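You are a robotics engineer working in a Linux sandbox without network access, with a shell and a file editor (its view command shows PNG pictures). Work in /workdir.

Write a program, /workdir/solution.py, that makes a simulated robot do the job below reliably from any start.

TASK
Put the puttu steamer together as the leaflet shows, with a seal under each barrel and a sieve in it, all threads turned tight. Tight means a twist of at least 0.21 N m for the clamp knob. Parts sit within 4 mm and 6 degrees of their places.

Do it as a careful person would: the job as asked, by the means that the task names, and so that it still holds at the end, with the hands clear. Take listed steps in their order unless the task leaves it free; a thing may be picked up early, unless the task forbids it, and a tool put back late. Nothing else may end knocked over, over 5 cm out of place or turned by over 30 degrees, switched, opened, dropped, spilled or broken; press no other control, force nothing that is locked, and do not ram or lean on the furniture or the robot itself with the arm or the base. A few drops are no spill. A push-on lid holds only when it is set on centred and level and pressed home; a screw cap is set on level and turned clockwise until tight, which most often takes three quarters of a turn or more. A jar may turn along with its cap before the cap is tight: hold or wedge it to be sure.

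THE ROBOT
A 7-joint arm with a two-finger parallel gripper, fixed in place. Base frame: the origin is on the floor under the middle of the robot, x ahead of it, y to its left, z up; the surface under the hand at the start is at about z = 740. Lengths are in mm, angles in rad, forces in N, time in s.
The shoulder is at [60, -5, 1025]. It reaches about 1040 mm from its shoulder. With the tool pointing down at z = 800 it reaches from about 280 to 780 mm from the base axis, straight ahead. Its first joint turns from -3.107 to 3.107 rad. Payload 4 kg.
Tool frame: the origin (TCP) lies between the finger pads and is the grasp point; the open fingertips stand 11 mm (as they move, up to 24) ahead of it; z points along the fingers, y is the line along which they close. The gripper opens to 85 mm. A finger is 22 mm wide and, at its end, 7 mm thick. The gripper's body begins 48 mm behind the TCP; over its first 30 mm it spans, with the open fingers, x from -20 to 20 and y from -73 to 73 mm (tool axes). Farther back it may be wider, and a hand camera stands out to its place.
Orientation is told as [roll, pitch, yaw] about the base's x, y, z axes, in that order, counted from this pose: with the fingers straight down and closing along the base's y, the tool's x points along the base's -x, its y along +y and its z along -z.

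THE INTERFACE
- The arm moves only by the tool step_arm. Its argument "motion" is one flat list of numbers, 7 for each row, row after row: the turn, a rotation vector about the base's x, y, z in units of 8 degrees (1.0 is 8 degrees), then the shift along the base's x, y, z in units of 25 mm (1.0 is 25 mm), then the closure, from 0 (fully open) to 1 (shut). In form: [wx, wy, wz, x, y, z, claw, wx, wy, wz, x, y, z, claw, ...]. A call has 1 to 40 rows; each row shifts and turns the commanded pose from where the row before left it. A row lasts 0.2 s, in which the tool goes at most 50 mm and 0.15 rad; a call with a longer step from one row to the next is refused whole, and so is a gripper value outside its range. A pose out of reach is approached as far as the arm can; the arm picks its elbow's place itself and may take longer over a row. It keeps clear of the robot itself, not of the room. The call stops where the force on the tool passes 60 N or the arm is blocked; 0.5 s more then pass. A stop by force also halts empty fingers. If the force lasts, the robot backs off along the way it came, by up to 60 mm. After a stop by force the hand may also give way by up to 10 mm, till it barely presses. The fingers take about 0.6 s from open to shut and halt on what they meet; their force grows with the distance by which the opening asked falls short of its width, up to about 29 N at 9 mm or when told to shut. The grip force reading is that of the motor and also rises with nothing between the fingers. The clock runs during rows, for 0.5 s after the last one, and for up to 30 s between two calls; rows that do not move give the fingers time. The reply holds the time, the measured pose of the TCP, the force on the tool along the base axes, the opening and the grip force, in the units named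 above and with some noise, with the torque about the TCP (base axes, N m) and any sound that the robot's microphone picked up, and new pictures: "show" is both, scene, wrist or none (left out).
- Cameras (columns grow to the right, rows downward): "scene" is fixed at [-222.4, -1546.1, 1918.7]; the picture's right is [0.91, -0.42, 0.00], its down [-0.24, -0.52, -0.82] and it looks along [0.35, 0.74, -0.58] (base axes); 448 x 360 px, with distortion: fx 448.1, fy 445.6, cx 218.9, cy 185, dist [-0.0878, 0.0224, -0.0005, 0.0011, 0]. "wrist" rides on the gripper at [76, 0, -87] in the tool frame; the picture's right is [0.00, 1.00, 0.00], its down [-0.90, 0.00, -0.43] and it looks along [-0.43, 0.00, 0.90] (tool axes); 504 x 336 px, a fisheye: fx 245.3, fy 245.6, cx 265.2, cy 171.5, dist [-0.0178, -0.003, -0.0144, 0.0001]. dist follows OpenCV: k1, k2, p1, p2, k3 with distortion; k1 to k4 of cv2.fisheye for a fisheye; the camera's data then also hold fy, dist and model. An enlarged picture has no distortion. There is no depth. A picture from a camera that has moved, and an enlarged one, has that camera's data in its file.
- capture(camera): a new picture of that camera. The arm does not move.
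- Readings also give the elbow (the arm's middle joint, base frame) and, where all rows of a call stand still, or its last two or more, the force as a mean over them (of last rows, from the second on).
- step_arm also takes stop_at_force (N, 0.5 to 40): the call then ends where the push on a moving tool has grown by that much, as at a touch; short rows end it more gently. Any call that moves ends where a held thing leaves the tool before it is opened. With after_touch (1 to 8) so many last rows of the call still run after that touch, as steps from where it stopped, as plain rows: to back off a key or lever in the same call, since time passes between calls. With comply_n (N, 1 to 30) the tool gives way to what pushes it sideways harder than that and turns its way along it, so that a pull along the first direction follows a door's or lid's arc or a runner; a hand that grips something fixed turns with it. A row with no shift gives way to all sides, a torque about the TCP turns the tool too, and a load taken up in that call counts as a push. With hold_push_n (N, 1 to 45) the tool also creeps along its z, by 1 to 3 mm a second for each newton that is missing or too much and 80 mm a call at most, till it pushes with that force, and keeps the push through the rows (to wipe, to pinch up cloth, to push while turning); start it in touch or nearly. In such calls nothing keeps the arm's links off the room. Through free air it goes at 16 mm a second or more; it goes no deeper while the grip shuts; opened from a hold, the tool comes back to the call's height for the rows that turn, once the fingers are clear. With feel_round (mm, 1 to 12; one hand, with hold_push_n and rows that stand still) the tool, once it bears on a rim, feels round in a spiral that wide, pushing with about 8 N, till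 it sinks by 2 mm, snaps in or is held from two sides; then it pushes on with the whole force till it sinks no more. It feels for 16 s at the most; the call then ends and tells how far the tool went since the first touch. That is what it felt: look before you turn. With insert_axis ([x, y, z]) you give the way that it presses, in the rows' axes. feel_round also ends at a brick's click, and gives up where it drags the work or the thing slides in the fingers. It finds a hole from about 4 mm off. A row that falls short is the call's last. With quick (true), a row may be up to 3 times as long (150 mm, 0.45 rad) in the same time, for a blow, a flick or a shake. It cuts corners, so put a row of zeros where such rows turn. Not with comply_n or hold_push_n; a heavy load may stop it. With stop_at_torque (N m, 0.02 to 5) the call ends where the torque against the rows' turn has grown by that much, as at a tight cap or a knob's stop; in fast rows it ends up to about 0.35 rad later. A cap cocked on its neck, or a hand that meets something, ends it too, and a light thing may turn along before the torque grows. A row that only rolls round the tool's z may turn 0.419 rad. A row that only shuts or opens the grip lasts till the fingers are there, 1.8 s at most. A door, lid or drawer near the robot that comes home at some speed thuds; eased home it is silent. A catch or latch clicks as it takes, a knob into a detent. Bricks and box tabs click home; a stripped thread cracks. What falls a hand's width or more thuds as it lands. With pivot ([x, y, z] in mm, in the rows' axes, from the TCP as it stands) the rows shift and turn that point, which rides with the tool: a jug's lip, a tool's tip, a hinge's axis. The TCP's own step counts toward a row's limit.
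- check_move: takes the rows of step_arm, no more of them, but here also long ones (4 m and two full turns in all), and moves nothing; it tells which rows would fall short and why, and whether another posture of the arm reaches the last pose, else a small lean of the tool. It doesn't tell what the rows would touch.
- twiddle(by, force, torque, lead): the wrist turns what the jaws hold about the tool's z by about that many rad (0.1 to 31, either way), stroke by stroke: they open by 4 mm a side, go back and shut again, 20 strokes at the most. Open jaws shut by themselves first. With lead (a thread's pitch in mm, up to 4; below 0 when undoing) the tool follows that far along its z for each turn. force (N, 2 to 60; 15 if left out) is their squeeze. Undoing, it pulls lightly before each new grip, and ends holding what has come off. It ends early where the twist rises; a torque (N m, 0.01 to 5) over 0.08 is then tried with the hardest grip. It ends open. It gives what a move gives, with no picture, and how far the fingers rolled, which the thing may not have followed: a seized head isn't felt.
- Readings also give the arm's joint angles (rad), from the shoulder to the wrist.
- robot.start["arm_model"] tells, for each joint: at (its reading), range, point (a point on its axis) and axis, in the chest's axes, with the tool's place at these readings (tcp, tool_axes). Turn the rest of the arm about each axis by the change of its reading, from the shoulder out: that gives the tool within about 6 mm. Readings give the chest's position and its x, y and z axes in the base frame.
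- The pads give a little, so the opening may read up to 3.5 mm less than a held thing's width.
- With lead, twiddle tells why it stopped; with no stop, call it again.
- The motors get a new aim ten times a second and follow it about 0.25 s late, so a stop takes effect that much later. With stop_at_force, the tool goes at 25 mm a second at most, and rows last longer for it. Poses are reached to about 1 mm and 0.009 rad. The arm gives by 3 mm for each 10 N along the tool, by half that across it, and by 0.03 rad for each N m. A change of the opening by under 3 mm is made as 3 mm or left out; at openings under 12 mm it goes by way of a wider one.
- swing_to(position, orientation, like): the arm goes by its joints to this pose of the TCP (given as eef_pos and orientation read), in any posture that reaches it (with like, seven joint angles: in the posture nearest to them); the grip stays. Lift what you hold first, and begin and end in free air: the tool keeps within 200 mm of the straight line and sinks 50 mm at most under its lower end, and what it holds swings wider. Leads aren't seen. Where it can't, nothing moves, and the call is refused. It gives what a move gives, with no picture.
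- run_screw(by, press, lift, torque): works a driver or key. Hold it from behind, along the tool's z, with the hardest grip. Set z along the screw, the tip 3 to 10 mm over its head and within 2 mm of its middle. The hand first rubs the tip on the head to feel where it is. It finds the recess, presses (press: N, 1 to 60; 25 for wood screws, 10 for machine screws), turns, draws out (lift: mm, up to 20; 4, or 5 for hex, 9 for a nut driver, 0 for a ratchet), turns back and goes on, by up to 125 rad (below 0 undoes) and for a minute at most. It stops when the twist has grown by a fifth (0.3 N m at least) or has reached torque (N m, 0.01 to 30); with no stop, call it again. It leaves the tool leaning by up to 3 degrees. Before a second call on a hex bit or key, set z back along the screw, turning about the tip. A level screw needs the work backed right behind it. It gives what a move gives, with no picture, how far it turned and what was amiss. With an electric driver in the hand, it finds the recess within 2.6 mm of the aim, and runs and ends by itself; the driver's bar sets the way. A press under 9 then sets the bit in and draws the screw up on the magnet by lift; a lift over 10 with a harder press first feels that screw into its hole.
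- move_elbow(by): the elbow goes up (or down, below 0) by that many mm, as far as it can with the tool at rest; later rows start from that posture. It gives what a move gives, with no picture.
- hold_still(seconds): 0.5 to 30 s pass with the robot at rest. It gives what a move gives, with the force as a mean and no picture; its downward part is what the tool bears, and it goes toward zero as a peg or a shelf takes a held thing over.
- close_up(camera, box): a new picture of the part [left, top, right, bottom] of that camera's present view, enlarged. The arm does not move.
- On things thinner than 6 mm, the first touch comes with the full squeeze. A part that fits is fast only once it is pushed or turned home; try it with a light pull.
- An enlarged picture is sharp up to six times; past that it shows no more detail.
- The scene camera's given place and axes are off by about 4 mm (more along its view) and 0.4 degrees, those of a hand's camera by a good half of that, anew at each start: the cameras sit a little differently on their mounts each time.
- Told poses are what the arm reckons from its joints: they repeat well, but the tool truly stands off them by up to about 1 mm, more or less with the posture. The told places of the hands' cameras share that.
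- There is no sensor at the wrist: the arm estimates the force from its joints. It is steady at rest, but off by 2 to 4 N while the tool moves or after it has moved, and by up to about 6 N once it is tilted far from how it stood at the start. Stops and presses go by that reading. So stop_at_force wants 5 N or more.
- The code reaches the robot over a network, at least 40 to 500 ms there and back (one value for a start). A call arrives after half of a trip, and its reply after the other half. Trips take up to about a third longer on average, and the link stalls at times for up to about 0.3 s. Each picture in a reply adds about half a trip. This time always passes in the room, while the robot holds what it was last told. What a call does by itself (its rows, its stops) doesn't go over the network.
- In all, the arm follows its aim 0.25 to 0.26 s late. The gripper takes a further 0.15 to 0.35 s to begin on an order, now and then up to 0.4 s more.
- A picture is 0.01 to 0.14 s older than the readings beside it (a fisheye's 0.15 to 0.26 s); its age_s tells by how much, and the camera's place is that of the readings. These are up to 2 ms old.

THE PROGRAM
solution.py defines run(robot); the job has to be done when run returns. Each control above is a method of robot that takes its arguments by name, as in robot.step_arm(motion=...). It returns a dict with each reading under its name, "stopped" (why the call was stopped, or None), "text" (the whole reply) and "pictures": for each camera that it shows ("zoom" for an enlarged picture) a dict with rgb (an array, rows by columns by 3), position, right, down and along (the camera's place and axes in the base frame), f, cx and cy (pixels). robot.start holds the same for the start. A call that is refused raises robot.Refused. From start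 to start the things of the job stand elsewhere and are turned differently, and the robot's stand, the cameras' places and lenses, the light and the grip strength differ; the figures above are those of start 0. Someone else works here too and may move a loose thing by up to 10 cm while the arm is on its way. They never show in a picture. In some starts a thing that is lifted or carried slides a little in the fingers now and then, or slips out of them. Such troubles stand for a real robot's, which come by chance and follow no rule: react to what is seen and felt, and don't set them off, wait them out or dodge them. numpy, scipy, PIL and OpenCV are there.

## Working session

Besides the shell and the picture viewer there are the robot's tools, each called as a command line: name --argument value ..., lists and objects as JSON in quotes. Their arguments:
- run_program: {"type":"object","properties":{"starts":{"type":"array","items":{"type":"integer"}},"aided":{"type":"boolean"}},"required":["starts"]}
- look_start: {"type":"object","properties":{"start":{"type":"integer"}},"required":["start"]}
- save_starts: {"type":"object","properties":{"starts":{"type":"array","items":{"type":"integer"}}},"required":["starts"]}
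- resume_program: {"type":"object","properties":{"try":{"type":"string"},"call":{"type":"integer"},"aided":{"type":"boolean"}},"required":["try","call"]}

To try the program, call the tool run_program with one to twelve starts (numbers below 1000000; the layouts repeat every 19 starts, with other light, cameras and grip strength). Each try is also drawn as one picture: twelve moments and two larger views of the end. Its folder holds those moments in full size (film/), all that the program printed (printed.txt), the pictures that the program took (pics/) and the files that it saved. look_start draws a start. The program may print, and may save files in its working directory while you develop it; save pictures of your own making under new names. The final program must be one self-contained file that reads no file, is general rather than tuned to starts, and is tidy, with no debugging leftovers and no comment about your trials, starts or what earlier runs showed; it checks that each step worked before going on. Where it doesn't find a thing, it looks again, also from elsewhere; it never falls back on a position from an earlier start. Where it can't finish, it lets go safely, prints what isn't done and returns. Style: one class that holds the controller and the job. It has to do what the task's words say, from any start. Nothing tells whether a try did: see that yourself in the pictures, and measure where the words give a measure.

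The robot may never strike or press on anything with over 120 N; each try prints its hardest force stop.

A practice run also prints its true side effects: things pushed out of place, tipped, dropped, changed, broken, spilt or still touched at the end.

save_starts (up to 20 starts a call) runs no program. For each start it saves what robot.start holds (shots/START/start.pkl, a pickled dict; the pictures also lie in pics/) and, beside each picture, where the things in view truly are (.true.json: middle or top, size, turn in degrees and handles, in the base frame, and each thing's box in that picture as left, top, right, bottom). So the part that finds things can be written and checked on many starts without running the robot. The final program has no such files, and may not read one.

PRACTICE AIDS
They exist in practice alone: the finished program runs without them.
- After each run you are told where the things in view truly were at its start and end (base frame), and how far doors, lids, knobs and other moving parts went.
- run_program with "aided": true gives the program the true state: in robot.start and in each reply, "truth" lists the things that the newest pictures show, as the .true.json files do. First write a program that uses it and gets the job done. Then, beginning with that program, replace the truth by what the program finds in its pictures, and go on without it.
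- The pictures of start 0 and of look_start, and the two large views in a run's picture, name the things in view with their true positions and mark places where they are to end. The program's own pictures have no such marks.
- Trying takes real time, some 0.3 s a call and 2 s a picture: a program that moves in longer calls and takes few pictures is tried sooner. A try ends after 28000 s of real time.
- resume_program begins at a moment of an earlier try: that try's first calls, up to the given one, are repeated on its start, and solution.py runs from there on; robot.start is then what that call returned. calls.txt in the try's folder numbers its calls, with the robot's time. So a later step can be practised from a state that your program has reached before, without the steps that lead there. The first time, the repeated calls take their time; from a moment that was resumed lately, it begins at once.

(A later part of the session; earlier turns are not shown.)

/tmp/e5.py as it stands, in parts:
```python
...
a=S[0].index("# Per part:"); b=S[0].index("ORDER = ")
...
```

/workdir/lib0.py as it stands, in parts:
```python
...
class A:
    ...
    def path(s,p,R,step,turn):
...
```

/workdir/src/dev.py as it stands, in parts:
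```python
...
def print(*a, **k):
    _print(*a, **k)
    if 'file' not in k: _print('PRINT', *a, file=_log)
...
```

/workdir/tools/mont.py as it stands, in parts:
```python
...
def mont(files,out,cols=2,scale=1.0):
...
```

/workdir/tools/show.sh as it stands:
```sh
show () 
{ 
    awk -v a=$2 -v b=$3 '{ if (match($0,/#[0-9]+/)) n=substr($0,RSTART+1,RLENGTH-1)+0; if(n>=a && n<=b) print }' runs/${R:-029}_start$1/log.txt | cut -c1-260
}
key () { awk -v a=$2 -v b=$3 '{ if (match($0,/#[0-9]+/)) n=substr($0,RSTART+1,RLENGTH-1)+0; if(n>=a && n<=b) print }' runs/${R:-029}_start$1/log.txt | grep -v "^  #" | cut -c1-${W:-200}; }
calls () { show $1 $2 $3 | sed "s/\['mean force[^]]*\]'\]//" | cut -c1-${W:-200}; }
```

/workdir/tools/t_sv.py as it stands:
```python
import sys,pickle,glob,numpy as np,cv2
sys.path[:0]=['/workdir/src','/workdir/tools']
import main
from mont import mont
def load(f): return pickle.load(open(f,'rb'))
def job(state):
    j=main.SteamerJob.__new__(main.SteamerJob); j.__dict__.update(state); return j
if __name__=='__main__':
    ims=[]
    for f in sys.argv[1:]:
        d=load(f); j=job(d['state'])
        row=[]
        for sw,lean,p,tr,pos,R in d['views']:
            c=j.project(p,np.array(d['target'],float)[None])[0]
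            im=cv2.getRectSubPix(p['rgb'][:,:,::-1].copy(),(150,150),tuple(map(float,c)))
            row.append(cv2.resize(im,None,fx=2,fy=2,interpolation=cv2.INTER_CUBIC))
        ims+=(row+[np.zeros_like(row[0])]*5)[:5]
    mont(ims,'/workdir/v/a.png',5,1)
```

```bash
cd /workdir; . tools/show.sh; R=034; for s in 1 3 7; do echo == $s; n=$(grep -m1 DROP runs/034_start$s/log.txt | grep -o '#[0-9]*' | tr -d '#'); W=230 key $s $n $((n+45)) | grep -v "ELBOW\|locate_deck"; done; cat tools/mont.py; cat tools/t_stray.py
```

```text
== 1
DROP ('deck', 0) #71 14 of 23 [567.4 -68.8 890. ]
PRINT (forced) the deck left the fingers
DETECT #89 t164.7 (None, array([ 551.08, -120.07,  740.  ,    0.  ,    0.  ,    3.14]), ['barrel'], [('dec', 914, -84), ('sea', 411, 66), ('sea', 394, 181), ('sea', 396, 264), ('lid', 461, -491), ('lid', 486, -686), ('lid', 354, -
DETECT #101 t183.2 (None, array([ 551.08, -120.07,  740.  ,    0.  ,    0.  ,    3.14]), [], [('dec', 914, -84), ('sea', 394, 181), ('sea', 411, 66), ('sea', 396, 264), ('lid', 461, -491), ('lid', 486, -686), ('lid', 351, -661), (
FIT 015_measure_boiler_boiler #103 share 0.35 at [ 551.06 -120.62  740.  ] d [-0.02 -0.55  0.  ] [ 0.    0.   -0.33] 
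PLAN_GRASP #103 t190.2 ('deck', 858, array([2.64, 1.  ]), 0)
FIT 016_pick_deck #106 share 0.14 at [907.96 -83.87 740.  ] d [-5.79 -0.12  0.  ] [0.   0.   4.02] 
PRINT the deck is not where it was
== 3
DROP ('gasket', 0) #62 5 of 18 [ 163.1 -520.8  885.8]
PRINT (forced) the gasket left the fingers
DETECT #80 t160.0 (None, array([ 373.75, -403.75,  740.  ,    0.  ,    0.  ,    2.31]), [], [('dec', 704, -269), ('gas', 229, -529), ('sea', 366, -149), ('sea', 471, -209), ('sea', 596, 14), ('lid', 104, -471), ('lid', -71, -654),
FIT 012_measure_boiler_boiler #82 share 0.76 at [ 374.53 -403.71  740.  ] d [0.78 0.04 0.  ] [0.   0.   2.76] 
PLAN_GRASP #82 t165.6 ('gasket', 555, array([3.14, 0.  ]), 1)
FIT 013_pick_gasket #85 share 0.17 at [ 231.41 -524.79  740.  ] d [2.66 3.96 0.  ] [0. 0. 0.] err [  1.41   1.21 -26.5 ]
PRINT the gasket is not where it was
PRINT the arm fell short
== 7
DROP ('gasket', 0) #42 7 of 21 [ 492.4 -302.   885.7]
PRINT (forced) the gasket left the fingers
DETECT #60 t117.5 (None, array([ 451.25, -168.75,  740.  ,    0.  ,    0.  ,    3.15]), [], [('dec', 476, 134), ('gas', 424, -386), ('sea', 436, 404), ('sea', 264, 289), ('sea', 274, 46), ('lid', 491, -609), ('lid', 271, -484), ('
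FIT 010_measure_boiler_boiler #62 share 0.71 at [ 449.6  -169.43  740.  ] d [-1.65 -0.68  0.  ] [ 0.    0.   -0.55] 
PLAN_GRASP #62 t122.5 ('gasket', 531, array([3.14, 0.  ]), 1)
FIT 011_pick_gasket #65 share 0.19 at [ 417.83 -383.93  740.  ] d [-5.92  2.32  0.  ] [0. 0. 0.] err [ -1.17   2.07 -25.5 ]
PRINT the gasket is not where it was
DETECT #82 t160.9 (None, array([ 451.25, -168.75,  740.  ,    0.  ,    0.  ,    3.14]), ['barrel'], [('dec', 476, 134), ('gas', 424, -386), ('sea', 436, 404), ('sea', 264, 289), ('sea', 274, 46), ('lid', 491, -609), ('lid', 271, -
import sys, cv2, numpy as np
def mont(files,out,cols=2,scale=1.0):
    ims=[cv2.imread(f) if isinstance(f,str) else f for f in files]
    ims=[cv2.resize(i,None,fx=scale,fy=scale,interpolation=cv2.INTER_CUBIC) for i in ims]
    h=max(i.shape[0] for i in ims); w=max(i.shape[1] for i in ims)
    rows=(len(ims)+cols-1)//cols
    M=np.zeros((rows*h,cols*w,3),np.uint8)
    for k,i in enumerate(ims):
        M[(k//cols)*h:(k//cols)*h+i.shape[0],(k%cols)*w:(k%cols)*w+i.shape[1]]=i
    cv2.imwrite(out,M)
if __name__=='__main__':
    mont(sys.argv[4:],sys.argv[1],int(sys.argv[2]),float(sys.argv[3]))
import sys,pickle,glob,time,numpy as np,cv2
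sys.path[:0]=['/workdir/src','/workdir/tools']
import main
from main import *
from mont import mont
from t_sv import load,job
from concurrent.futures import ProcessPoolExecutor
np.set_printoptions(precision=1,suppress=True,linewidth=200)
N={'nozzle seal':'seal','boiler gasket':'gasket','barrel sieve':'sieve','clamp knob':'knob','puttu barrel':'barrel','nozzle deck':'deck','vent weight':'weight','barrel lid':'lid'}
def draw(j,p,kind,pose,size=150):
    im=cv2.resize(p['rgb'][:,:,::-1].copy(),None,fx=2,fy=2,interpolation=cv2.INTER_CUBIC); ax=j.axes(pose)
    ring=j.heading(np.arange(24)*np.pi/12)
    P=np.vstack([r*ring+j.up(h) for s,r,a,b,e in PARTS[kind].marks for h in (a,b)])@ax.T+pose[:3]
    for q in j.project(p,P): cv2.circle(im,tuple(np.clip(2*q+.5,-999,9999).round().astype(int).tolist()),0,(0,255,255),1)
    c=2*j.project(p,(pose[:3]+ax[:,2]*PARTS[kind].height/2)[None])[0]
    k=2 if kind in('gasket','deck') else 1
    return cv2.resize(cv2.getRectSubPix(im,(2*size*k,2*size*k),tuple(map(float,np.clip(c,0,[1007,671])))),(2*size,2*size),interpolation=cv2.INTER_AREA)
def one(f):
    d=load(f); j=job(d['state']); kind=f.split('_')[-1][:-4]; t0=time.time()
    V=[v for v in d['views'] if v[1]!=0.44 or len(d['views'])<4]
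    tr=[t for v in d['views'] for t in v[3] if N.get(t['name'])==kind]; tgt=np.array(d['target'],float)
    t=min(tr,key=lambda t:np.hypot(*(t['centre'][:2]-tgt[:2])))
    views=[(v[2],j.shades(v[2])) for v in V]
    if not d.get('keep'): j.loose=[x for x in j.loose if np.hypot(*(x.pose[:2]-t['centre'][:2]))>10]
    pose,s=j.match_stray(views,kind,tgt,d.get('reach',PARTS[kind].height/2+PARTS[kind].radius+25)); dt=time.time()-t0
    mid=pose[:3]+j.axes(pose)[:,2]*PARTS[kind].height/2
    oth=' '.join(f"{k[:3]} {j.match_stray(views,k,tgt,70)[1]:.2f}" for k in ORDER if k!=kind) if '-o' in sys.argv else ''
    txt=f"{f[5:]:38s} n{len(V)} s {s:.2f} err {mid-t['centre']} tilt {np.degrees(np.hypot(*pose[3:5])):.0f}/{t['tilt']} {dt:.1f}s {oth}"
    return txt,[draw(j,v[0],kind,pose) for v in views[:2]]
if __name__=='__main__':
    fs=[f for a in sys.argv[1:] if a!='-o' for f in sorted(glob.glob(a))]; fs.sort(key=lambda f:f.split('_')[-1])
    with ProcessPoolExecutor(2) as ex: out=list(ex.map(one,fs))
    for t,_ in out: print(t)
    mont([i for _,ims in out for i in ims],'/workdir/v/a.png',8,.75)
```

```bash
cd /workdir; cat tools/t_sv.py | head -40; python3 - <<'EOF'
import sys; sys.path[:0]=['/workdir/tools','/workdir/src']
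from t_sv import load
from mont import mont
import cv2,glob
ims=[]
for f in ['runs/034_start0/stray_171_knob.pkl','runs/034_start2/stray_103_knob.pkl']:
    d=load(f)
    ims+= [v[2]['rgb'][:,:,::-1].copy() for v in d['views'][:3]]
for f in ['runs/034_start1/fits/015_measure_boiler_boiler.jpg','runs/034_start3/fits/013_pick_gasket.jpg','runs/034_start7/fits/011_pick_gasket.jpg','runs/034_start4/fits/020_sits_knob.jpg','runs/034_start4/fits/021_sits_knob.jpg',glob.glob('runs/034_start4/fits/*stud.jpg')[0]]:
    i=cv2.imread(f); s=336/i.shape[0]; ims.append(cv2.resize(i,None,fx=s,fy=s))
mont(ims,'v/a.png',3,1)
EOF
. tools/show.sh; R=034; calls 4 70 92
```

```text
import sys,pickle,glob,numpy as np,cv2
sys.path[:0]=['/workdir/src','/workdir/tools']
import main
from mont import mont
def load(f): return pickle.load(open(f,'rb'))
def job(state):
    j=main.SteamerJob.__new__(main.SteamerJob); j.__dict__.update(state); return j
if __name__=='__main__':
    ims=[]
    for f in sys.argv[1:]:
        d=load(f); j=job(d['state'])
        row=[]
        for sw,lean,p,tr,pos,R in d['views']:
            c=j.project(p,np.array(d['target'],float)[None])[0]
            im=cv2.getRectSubPix(p['rgb'][:,:,::-1].copy(),(150,150),tuple(map(float,c)))
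            row.append(cv2.resize(im,None,fx=2,fy=2,interpolation=cv2.INTER_CUBIC))
        ims+=(row+[np.zeros_like(row[0])]*5)[:5]
    mont(ims,'/workdir/v/a.png',5,1)
  #70 t142.6 rows2  p[536.3, -67.0, 1004.3] F[1.5, 0.8, -0.3] T-0.01 w85.1 j7 0.099 e[153, -1, 1435] 
  #71 t147.1 rows17  p[363.9, -405.8, 823.1] F[1.5, 0.0, 2.3] T0.16 w48.5 j7 0.079 e[287, -177, 1332] 
FIT 017_pick_knob #72 share 0.78 at [ 362.59 -406.4   740.  ] d [-1.16 -0.15  0.  ] [0. 0. 0.] 
  #73 t148.9 rows3  p[362.8, -406.4, 797.5] F[0.5, 0.1, 0.9] T0.15 w48.5 j7 0.099 e[293, -187, 1321] 
  #74 t151.0 rows7 {'stop_at_force': 9} p[362.3, -406.5, 767.0] F[0.7, 1.2, 2.0] T0.15 w48.5 j7 0.119 e[302, -200, 1305] 
  #75 t153.0 rows1  p[362.5, -406.6, 767.4] F[0.8, 1.6, 2.4] T0.17 w29.0 j7 0.119 e[302, -200, 1305] 
  #76 t154.8 rows5  p[362.4, -406.1, 779.0] F[0.8, 0.6, -0.1] T0.05 w29.0 j7 0.112 e[298, -195, 1311] 
PLAN_PLACING #76 t154.8 [ 3.27 -0.  ]
  #77 t159.7 rows21  p[425.5, -68.5, 895.4] F[-0.5, 0.6, 0.5] T0.14 w29.0 j7 0.223 e[205, -11, 1420] 
FIT 018_sight_seat_stud #78 share 0.58 at [435.79 -69.36 740.  ] d [-2.14 -0.3   0.  ] [0. 0. 0.] 
FIT 019_measure_load_knob #79 share 0.79 at [425.47 -68.76 867.66] d [ 0.23 -0.22  2.66] [0. 0. 0.] 
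  #80 t161.8 rows3  p[436.0, -69.0, 895.7] F[1.5, 0.4, 0.7] T0.05 w29.0 j7 0.22 e[213, -11, 1417] 
  #81 t163.1 rows3  p[435.4, -69.2, 877.6] F[1.5, 1.2, 0.7] T0.07 w29.0 j7 0.248 e[223, -9, 1413] 
  #82 t165.3 rows11 {'stop_at_force': 7} p[435.8, -69.0, 869.3] F[-0.7, 0.0, 0.8] T-0.11 w29.0 j7 0.251 e[230, -10, 1410] ['stopped in row 8: the force on the tool changed by as much as was asked; the
  #83 t183.1 rows5 {'hold_push_n': 7, 'feel_round': 3, 'insert_axis': [0, 0, -1]} p[437.0, -65.5, 863.3] F[-6.1, 2.6, 7.7] T0.07 w29.0 j7 0.173 e[238, -7, 1406] ['mean force: [0.69, -0.37, 8.08]', 'th
INSERT #83 t183.1 ('knob', np.float64(95.6), array([1.1 , 3.59]))
  #84 t184.6 rows1  p[437.1, -65.5, 863.3] F[0.8, 1.7, 0.7] T0.06 w41.9 j7 0.173 e[237, -7, 1406] 
  #85 t185.9 rows3  p[439.1, -69.9, 861.4] F[1.0, 1.6, 1.9] T0.11 w41.9 j7 0.195 e[238, -10, 1406] 
  #86 t188.4 rows7  p[439.3, -70.2, 861.0] F[1.3, 0.3, 1.5] T0.26 w41.9 j7 1.422 e[245, -304, 1250] 
  #87 t189.9 rows1  p[439.9, -69.6, 861.1] F[2.9, 1.2, 2.0] T0.23 w29.0 j7 1.422 e[245, -303, 1250] 
  #88 t194.8 rows21  p[441.1, -71.2, 860.3] F[5.7, 0.1, 2.1] T0.23 w29.0 j7 -2.508 e[234, -50, 1405] 
  #89 t196.5 rows1  p[441.0, -71.1, 860.3] F[0.8, 0.8, 2.1] T0.17 w41.9 j7 -2.515 e[234, -49, 1405] 
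  #90 t197.8 rows3  p[433.4, -67.9, 863.0] F[1.0, -0.7, 0.8] T0.07 w41.9 j7 -2.51 e[227, -47, 1408] 
  #91 t202.7 rows14  p[433.9, -67.6, 863.1] F[0.9, -0.6, 1.4] T-0.08 w41.9 j7 1.356 e[252, -319, 1221] 
  #92 t204.1 rows1  p[433.4, -68.0, 863.3] F[-0.5, -1.5, 2.0] T-0.07 w29.7 j7 1.354 e[252, -318, 1222] 
```

View /workdir/v/a.png

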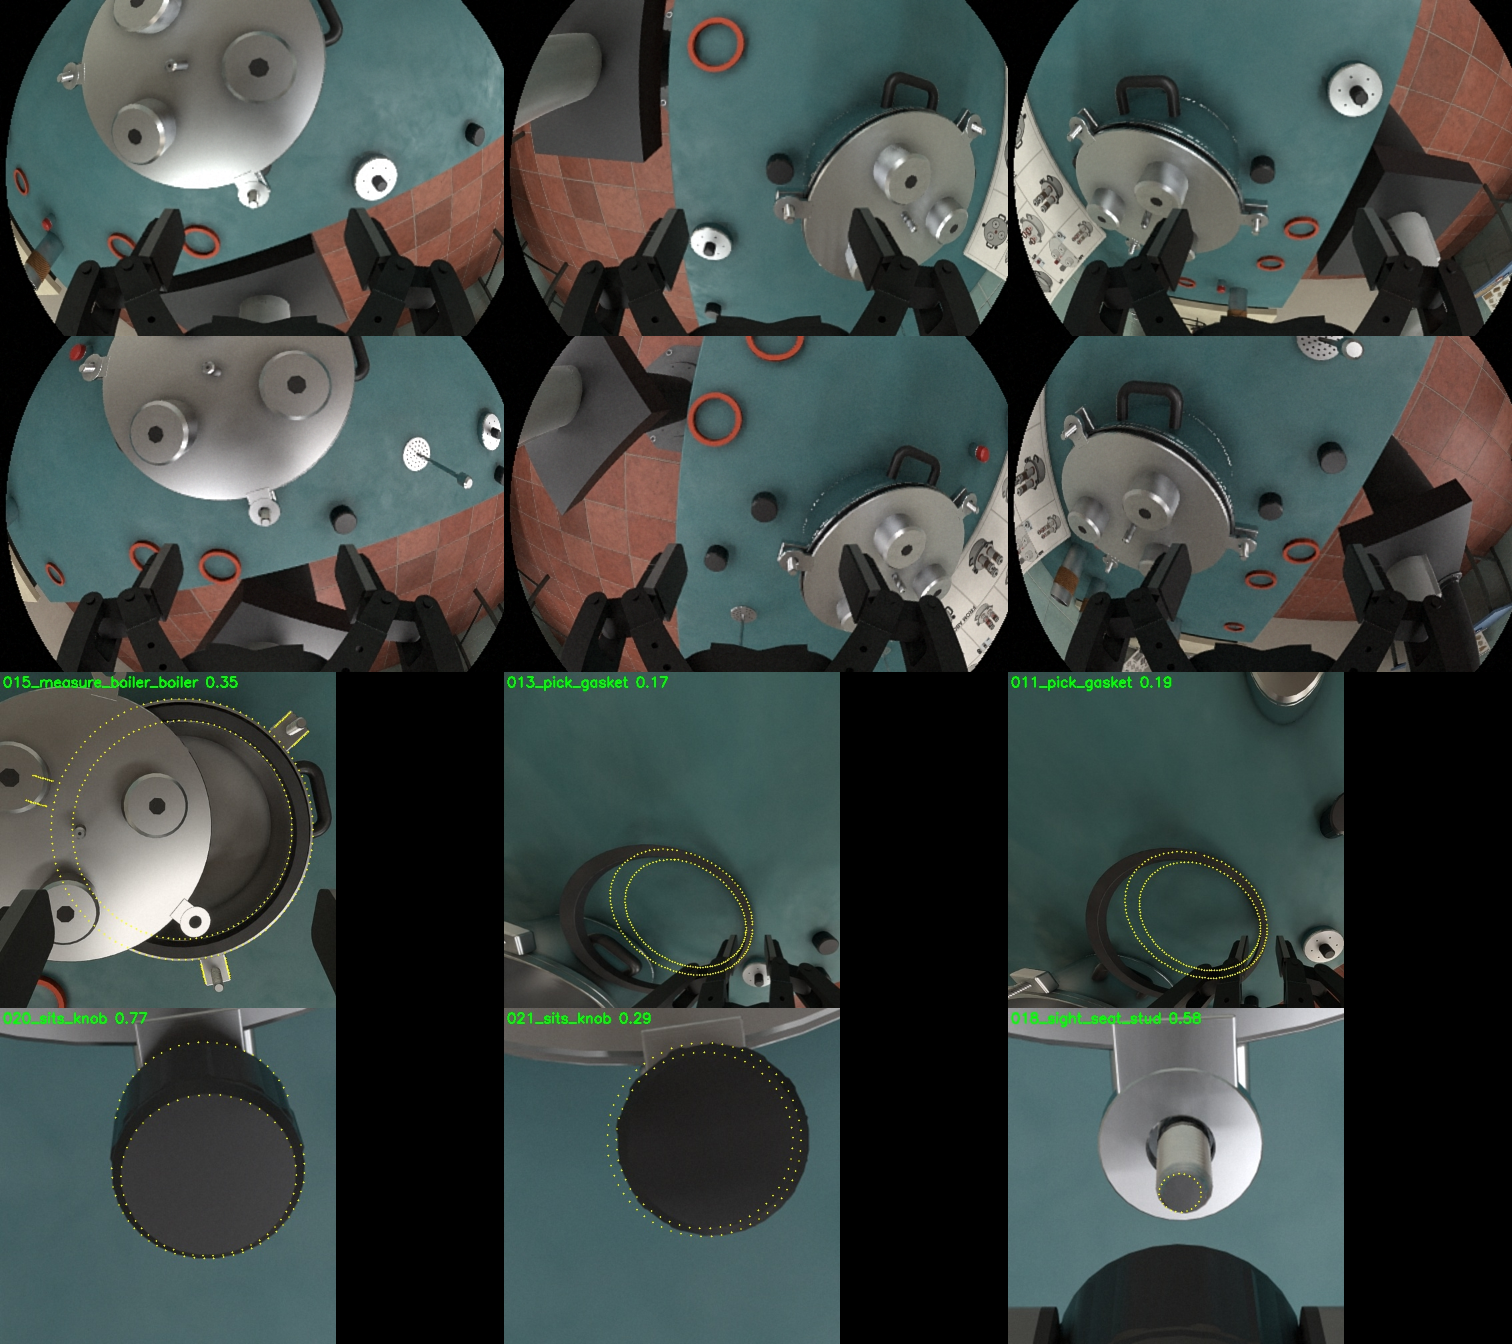

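```bash
cd /workdir; . tools/show.sh; R=034; W=180 key 8 250 440 | grep "MATCH\|PLAN_RES\|SET_DOWN\|NEWPL"; calls 8 242 252; echo; for f in runs/0[12]*_start*/log.txt runs/03[0-3]*/log.txt; do grep -H -B1 "held thing left" $f | sed 's/F\[.*stopped in/stopped/; s/: the held.*//; s/runs.//; s/.log.txt//' | cut -c1-110 | tr '\n' ' '; grep -q "held thing left" $f && echo; done 2>/dev/null | tail -30
```

```text
SET_DOWN #251 t537.7 [  0.52 842.07 776.4    3.14   1.    -0.01]
NEWPLACE #260 clamp knob [819. 439. 755.] 88
MATCH_STRAY #275 t595.2 ('knob', 3, 'score 0.43', array([818.53, 439.42, 756.36]), 82, [([819.0, 439.0, 755.0], 88)])
PLAN_RESCUE #277 t601.0 ('knob', array([  0.52, 868.29, 770.12,   3.17,   0.6 ,   0.  ]), 30)
NEWPLACE #283 clamp knob [531. 273. 809.] 99
NEWPLACE #284 clamp knob [821. 441. 787.] 65
NEWPLACE #286 clamp knob [828. 446. 755.] 88
SET_DOWN #287 t628.9 [  0.53 845.86 780.5    3.14   1.    -0.  ]
MATCH_STRAY #311 t686.3 ('knob', 3, 'score 0.47', array([827.64, 445.12, 756.25]), 83, [([828.0, 446.0, 755.0], 88)])
PLAN_RESCUE #313 t692.1 ('knob', array([  0.52, 879.06, 770.  ,   3.23,   0.6 ,   0.  ]), 30)
SET_DOWN #323 t720.2 [  0.53 845.34 778.4    3.14   1.     0.  ]
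MATCH_STRAY #347 t777.6 ('knob', 3, 'score 0.47', array([830.21, 444.59, 756.24]), 83, [([831.0, 444.0, 755.0], 90)])
PLAN_RESCUE #349 t783.4 ('knob', array([  0.52, 881.  , 769.98,   3.18,   0.6 ,  -0.  ]), 30)
SET_DOWN #359 t811.3 [  0.53 845.48 778.3    3.14   1.    -0.  ]
MATCH_STRAY #383 t868.9 ('knob', 3, 'score 0.43', array([826.94, 449.52, 756.57]), 82, [([827.0, 449.0, 755.0], 88)])
PLAN_RESCUE #385 t874.6 ('knob', array([  0.53, 880.67, 770.34,   3.23,   0.6 ,   0.  ]), 30)
SET_DOWN #395 t902.4 [  0.53 845.85 778.3    3.14   1.     0.  ]
MATCH_STRAY #419 t959.3 ('knob', 3, 'score 0.33', array([832.  , 447.25, 756.73]), 83, [([833.0, 447.0, 755.0], 88)])
PLAN_RESCUE #421 t965.1 ('knob', array([  0.52, 883.89, 770.48,   3.21,   0.6 ,   0.  ]), 30)
SET_DOWN #431 t993.4 [  0.53 845.55 779.5    3.14   1.    -0.  ]
  #242 t510.6 rows2  p[435.6, -20.7, 1005.5] F[0.9, 0.3, -0.6] T0.03 w85.2 j7 -0.028 e[52, -9, 1445] 
  #243 t515.2 rows18  p[412.7, -276.1, 767.9] F[-1.2, -0.5, -1.2] T-0.44 w46.4 j7 0.342 e[401, -146, 1224] 
  #244 t516.1 rows2 {'stop_at_force': 9} p[412.8, -276.2, 768.3] F[-1.2, -0.6, -1.1] T-0.45 w46.4 j7 0.342 e[401, -146, 1225] 
  #245 t517.8 rows1  p[412.9, -276.3, 768.1] F[-0.6, -2.9, -1.4] T-0.37 w30.0 j7 0.342 e[401, -146, 1224] 
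  #246 t519.4 rows5  p[412.8, -276.1, 779.8] F[-0.3, -4.6, -1.8] T-0.51 w30.0 j7 0.34 e[397, -144, 1232] 
  #247 t526.6 rows32  p[527.4, 270.5, 830.2] F[0.1, 0.5, -1.3] T-0.06 w30.0 j7 0.356 e[261, 128, 1372] 
  #248 t531.0 rows19  p[806.4, 432.5, 794.1] F[0.5, -1.1, -2.5] T0.14 w30.0 j7 0.459 e[418, 152, 1185] 
  #249 t535.0 rows17 {'stop_at_force': 6} p[807.3, 432.7, 765.5] F[-1.1, -1.2, 0.9] T0.11 w30.0 j7 0.454 e[428, 152, 1162] 
  #250 t536.1 rows1  p[806.9, 432.6, 762.4] F[0.7, 0.3, 0.3] T0.0 w43.6 j7 0.452 e[429, 152, 1160] 
  #251 t537.7 rows5  p[788.6, 421.1, 776.4] F[0.7, -1.4, -1.0] T0.15 w43.6 j7 0.443 e[424, 141, 1183] 
SET_DOWN #251 t537.7 [  0.52 842.07 776.4    3.14   1.    -0.01]
PRINT the knob had to be set upright
  #252 t538.9 rows1  p[788.7, 421.2, 776.5] F[0.8, -1.4, -1.1] T0.15 w51.6 j7 0.443 e[424, 141, 1183] 

020_start17-  #1275 t1644.9 rows3 {'stop_at_torque': 0.2} p[385.0, -164.2, 853.5] F[-2.6, 2.4, 3.4] T0.1 w24.8 020_start17:  #1280 t1650.1 rows3 {'stop_at_torque': 0.2} p[386.3, -165.0, 853.6] stopped row 3 
024_start17-PRINT the seal did not go in: foot at 118.3 024_start17:  #575 t906.1 rows5  p[458.9, -198.7, 920.4] stopped row 3 
024_start2-NEWPLACE #588 puttu barrel [ 148. -352.  769.] 91 024_start2:  #588 t1121.6 rows11  p[78.6, -443.1, 914.7] stopped row 9 024_start2:PRINT stopped in row 9 
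027_start0-PLAN_PLACING #554 t1074.0 [3.14 0.  ] 027_start0:  #555 t1078.2 rows19  p[474.0, -85.4, 917.4] stopped row 17 
027_start13-NEWPLACE #668 barrel sieve [ 410. -436.  760.] 93 027_start13:  #668 t1188.5 rows21  p[304.9, -413.3, 1005.1] stopped row 4 
027_start5-NEWPLACE #621 puttu barrel [509. 104. 809.] 0 027_start5:  #621 t1079.3 rows25  p[506.5, 48.0, 1017.9] stopped row 16 -- 027_start5-NEWPLACE #678 puttu barrel [739. 441. 766.] 90 027_start5:  #678 t1186.3 rows25  p[683.2, 367.0, 993.7] stopped row 4 
027_start6-NEWPLACE #562 nozzle seal [ 420. -284.  747.] 177 027_start6:  #562 t930.1 rows24  p[427.3, -270.5, 917.1] stopped row 16 
027_start9-NEWPLACE #733 barrel sieve [ 427. -568.  758.] 95 027_start9:  #733 t1438.5 rows32  p[476.9, -515.6, 1102.9] stopped row 13 
029_start0-PLAN_PLACING #76 t172.6 [ 2.2 -0. ] 029_start0:  #77 t174.1 rows22  p[506.7, 147.0, 888.0] stopped row 4 
029_start13-PLAN_PLACING #663 t1169.5 [3.14 0.  ] 029_start13:  #664 t1172.4 rows24  p[365.6, -300.8, 937.7] stopped row 10 
029_start5-  #186 t414.7 rows1  p[614.9, -177.8, 860.7] F[-2.4, -1.7, 1.2] T-0.01 w30.0 j7 1.906 e1236 ['mean  029_start5:  #187 t418.4 rows21  p[617.3, -178.3, 860.2] stopped row 12 029_start5:PRINT stopped in row 12 -- 029_start5-    raise RuntimeError(stopped or 'the arm fell short') 029_start5:RuntimeError: stopped in row 12 
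029_start6-NEWPLACE #535 nozzle seal [448. -16. 744.] 0 029_start6:  #535 t897.7 rows25  p[455.3, -145.6, 832.2] stopped row 11 
029_start8-PLAN_GRASP #516 t843.7 ('seal', 320, array([3.14, 0.  ]), -1) 029_start8:  #517 t845.1 rows18  p[420.3, -49.5, 909.3] stopped row 4 029_start8:PRINT stopped in row 4 
029_start9-PLAN_GRASP #523 t986.5 ('seal', 471, array([3.14, 0.  ]), -1) 029_start9:  #524 t988.1 rows25  p[432.1, -152.8, 909.9] stopped row 4 029_start9:PRINT stopped in row 4 -- 029_start9-PLAN_PLACING #548 t1037.7 [ 3.14 -0.  ] 029_start9:  #549 t1040.2 rows28  p[441.3, 255.7, 822.5] stopped row 9 -- 029_start9-NEWPLACE #688 barrel sieve [ 360. -419.  755.] 98 029_start9:  #688 t1340.7 rows36  p[421.7, -310.1, 971.6] stopped row 18 
031_start13-PLAN_PLACING #7 t1170.8 [ 3.14 -0.  ] 031_start13:  #8 t1173.8 rows24  p[364.9, -303.9, 933.6] stopped row 10 
033_start6-PLAN_PLACING #37 t918.1 [ 2.88 -0.  ] 033_start6:  #38 t921.0 rows25  p[455.9, -144.6, 831.5] stopped row 11 
```

```bash
cd /workdir; python3 - <<'EOF'
import pickle,numpy as np,glob,re
from scipy.spatial.transform import Rotation as Ro
from scipy.optimize import least_squares
np.set_printoptions(precision=2,suppress=True,linewidth=200)
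s=pickle.load(open(glob.glob('shots/0/start.pkl')[0],'rb')); m=s['arm_model']
print({k:(v if k!='joints' else v[0]) for k,v in m.items()})
J=m['joints']
def fk(q):
    p=np.array(m['tcp'],float); R=np.array(m['tool_axes'],float).T
    for j,a in list(zip(J,q))[::-1]:
        T=Ro.from_rotvec(np.array(j['axis'])*(a-j['at'])).as_matrix(); p=T@(p-j['point'])+j['point']; R=T@R
    return p,R
def ik(p,R,like):
    f=lambda q:np.r_[fk(q)[0]-p,300*Ro.from_matrix(fk(q)[1]@R.T).as_rotvec(),0.3*(q-like)]
    return least_squares(f,like).x
for q in ([-1.491,-0.728,-0.855,1.798,-0.794,1.695,1.038],[-0.925,1.155,-0.106,0.871,-0.855,1.646,2.135],[-0.077,0.262,0.504,1.41,-0.126,1.503,-2.566],[0.6,0.5,-0.9,1.7,0.45,1.1,1.4],[0.7,0.9,-1.1,1.2,0.9,1.4,1.4]):
    q=np.array(q); p,R=fk(q); w=p-309.5*R[:,2]-[60,0,0]; az=np.arctan2(w[1],w[0])
    like=np.array([-az,q[1],0,q[3],0,q[5],q[6]]); g=ik(p,R,like)
    print(q,'->',g,'dev',max(np.linalg.norm(fk(q+t*(g-q))[0]-p) for t in (.25,.5,.75)).round(1), fk((q+g)/2)[0]-p)
EOF
grep -c ELBOW runs/029*/log.txt | tr '\n' ' '; grep -h ELBOW runs/029_start{2,14,16}/log.txt | cut -c1-150 | head -24
```

```text
{'at': [-0.0761, 0.2618, 0.50423, 1.40953, -0.12497, 1.50186, -2.56528], 'range': [[-3.05433, 3.05433], [-2.19911, 2.19911], [-3.05433, 3.05433], [0.03491, 2.53073], [-3.05433, 3.05433], [-2.04204, 2.04204], [-3.05433, 3.05433]], 'point': [[60.0, 0.0, -128.4], [59.6, -5.4, 0.0], [113.4, -15.9, 203.2], [171.1, -14.7, 405.6], [349.0, -122.3, 390.5], [437.8, -179.6, 383.3], [437.9, -179.6, 215.8]], 'axis': [[0.0, 0.0, 1.0], [0.076, 0.9971, 0.0], [-0.2581, 0.0197, -0.9659], [0.5319, 0.8375, -0.125], [-0.8375, 0.5421, 0.0686], [0.5434, 0.8395, -0.0008], [0.0002, 0.0008, 1.0]], 'slides': [False, False, False, False, False, False, False], 'tcp': [437.9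, -179.7, 73.8], 'tool_axes': [[-1.0, -0.0018, 0.0002], [-0.0018, 1.0, -0.0008], [-0.0002, -0.0008, -1.0]]}
runs/029_start0/log.txt:2 runs/029_start13/log.txt:3 runs/029_start14/log.txt:4 runs/029_start15/log.txt:2 runs/029_start16/log.txt:5 runs/029_start18/log.txt:3 runs/029_start2/log.txt:3 runs/029_start4/log.txt:3 runs/029_start5/log.txt:2 runs/029_start6/log.txt:3 runs/029_start8/log.txt:2 runs/029_start9/log.txt:3 ELBOW #32 t72.5 [261.0, -141.0, 1366.0] [531.5, -186.6, 901.2] [-0.586, 0.628, -0.339, 1.504, 0.227, 1.045, 1.972] None
ELBOW #317 t715.8 [68.0, -138.0, 1421.8] [221.9, -323.1, 912.3] [-1.471, 0.34, -0.461, 1.969, 0.19, 0.878, 1.56] None
ELBOW #442 t884.1 [184.0, -213.1, 1366.1] [411.4, -376.5, 912.2] [-1.019, 0.63, -0.328, 1.459, 0.216, 1.086, 1.981] None
ELBOW #2 t4.0 [156.9, -50.0, 1431.0] [459.4, 20.6, 1069.0] [-0.415, 0.272, -0.616, 1.52, 0.159, 1.4, 2.93] None
ELBOW #32 t68.3 [342.0, 34.0, 1335.1] [602.3, 160.0, 901.3] [0.141, 0.745, -0.278, 1.264, 0.206, 1.157, 0.815] None
ELBOW #304 t656.8 [154.9, -68.9, 1429.1] [385.9, -121.5, 912.5] [-0.578, 0.288, -0.271, 2.016, 0.101, 0.85, 1.148] None
ELBOW #430 t810.5 [286.0, -71.1, 1371.9] [558.0, -25.0, 912.3] [-0.281, 0.604, -0.37, 1.517, 0.237, 1.066, 1.962] None
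ELBOW #2 t3.5 [201.0, -13.0, 1421.0] [487.1, 89.0, 1029.3] [-0.054, 0.349, -0.361, 1.513, 0.126, 1.304, 2.82] None
ELBOW #34 t66.8 [291.1, 43.9, 1373.1] [539.3, 150.2, 901.1] [0.213, 0.597, -0.143, 1.527, 0.096, 1.023, 2.073] None
ELBOW #298 t611.1 [109.9, -78.0, 1434.9] [335.4, -122.4, 912.4] [-0.934, 0.229, -0.6, 2.138, 0.176, 0.824, 1.663] None
ELBOW #364 t685.9 [236.0, -164.1, 1370.1] [506.6, -221.0, 912.4] [-0.726, 0.614, -0.431, 1.513, 0.279, 1.077, 2.121] None
ELBOW #431 t764.1 [246.7, -41.9, 1399.1] [505.9, -24.7, 912.0] [-0.192, 0.476, -0.188, 1.709, 0.098, 0.967, 2.072] NoneTraceback (most recent call last):
  File "<stdin>", line 7, in <module>
KeyError: 'joints'
```

```bash
cd /workdir; cat > /tmp/k.py <<'EOF'
import pickle,numpy as np,glob,re
from scipy.spatial.transform import Rotation as Ro
from scipy.optimize import least_squares
np.set_printoptions(precision=2,suppress=True,linewidth=200)
s=pickle.load(open(glob.glob('shots/0/start.pkl')[0],'rb')); m=s['arm_model']
def fk(q):
    p=np.array(m['tcp'],float); R=np.array(m['tool_axes'],float).T
    for i in range(6,-1,-1):
        T=Ro.from_rotvec(np.array(m['axis'][i])*(q[i]-m['at'][i])).as_matrix(); p=T@(p-m['point'][i])+m['point'][i]; R=T@R
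    return p,R
def ik(p,R,like):
    f=lambda q:np.r_[fk(q)[0]-p,300*Ro.from_matrix(fk(q)[1]@R.T).as_rotvec(),0.3*(q-like)]
    return least_squares(f,like).x
for q in ([-1.491,-0.728,-0.855,1.798,-0.794,1.695,1.038],[-0.925,1.155,-0.106,0.871,-0.855,1.646,2.135],[-0.077,0.262,0.504,1.41,-0.126,1.503,-2.566],[-0.6,0.5,-0.9,1.7,0.45,1.1,1.4],[-0.7,0.9,-1.1,1.2,0.9,1.4,1.4],[-0.586, 0.628, -0.339, 1.504, 0.227, 1.045, 1.972]):
    q=np.array(q); p,R=fk(q); w=p-309.5*R[:,2]-[60,0,0]; az=np.arctan2(w[1],w[0])
    like=np.array([az,q[1],0,q[3],0,q[5],q[6]]); g=ik(p,R,like)
    print(q,round(az,2),'->',g,'dev',fk((q+g)/2)[0]-p)
EOF
python3 /tmp/k.py
```

```text
[-1.49 -0.73 -0.85  1.8  -0.79  1.7   1.04] 0.46 -> [ 0.32 -0.16 -0.11  1.82 -0.03  1.21  0.04] dev [-52.16 -24.35  45.58]
[-0.93  1.16 -0.11  0.87 -0.85  1.65  2.13] -0.89 -> [-1.03  1.19 -0.4   0.86 -0.62  1.56  2.04] dev [-0.82  1.46 -1.95]
[-0.08  0.26  0.5   1.41 -0.13  1.5  -2.57] -0.44 -> [-0.43  0.25  0.02  1.4  -0.01  1.49 -2.69] dev [-0.25 -0.22 -2.31]
[-0.6   0.5  -0.9   1.7   0.45  1.1   1.4 ] 0.01 -> [-0.06  0.35 -0.09  1.72  0.04  1.02  1.78] dev [ -7.83   1.63 -12.8 ]
[-0.7  0.9 -1.1  1.2  0.9  1.4  1.4] -0.22 -> [-0.28  0.66 -0.11  1.22  0.15  1.15  1.85] dev [-14.22  15.86 -26.62]
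[-0.59  0.63 -0.34  1.5   0.23  1.04  1.97] -0.38 -> [-0.41  0.6  -0.05  1.51  0.03  1.03  2.13] dev [-1.36  0.76 -1.94]
```

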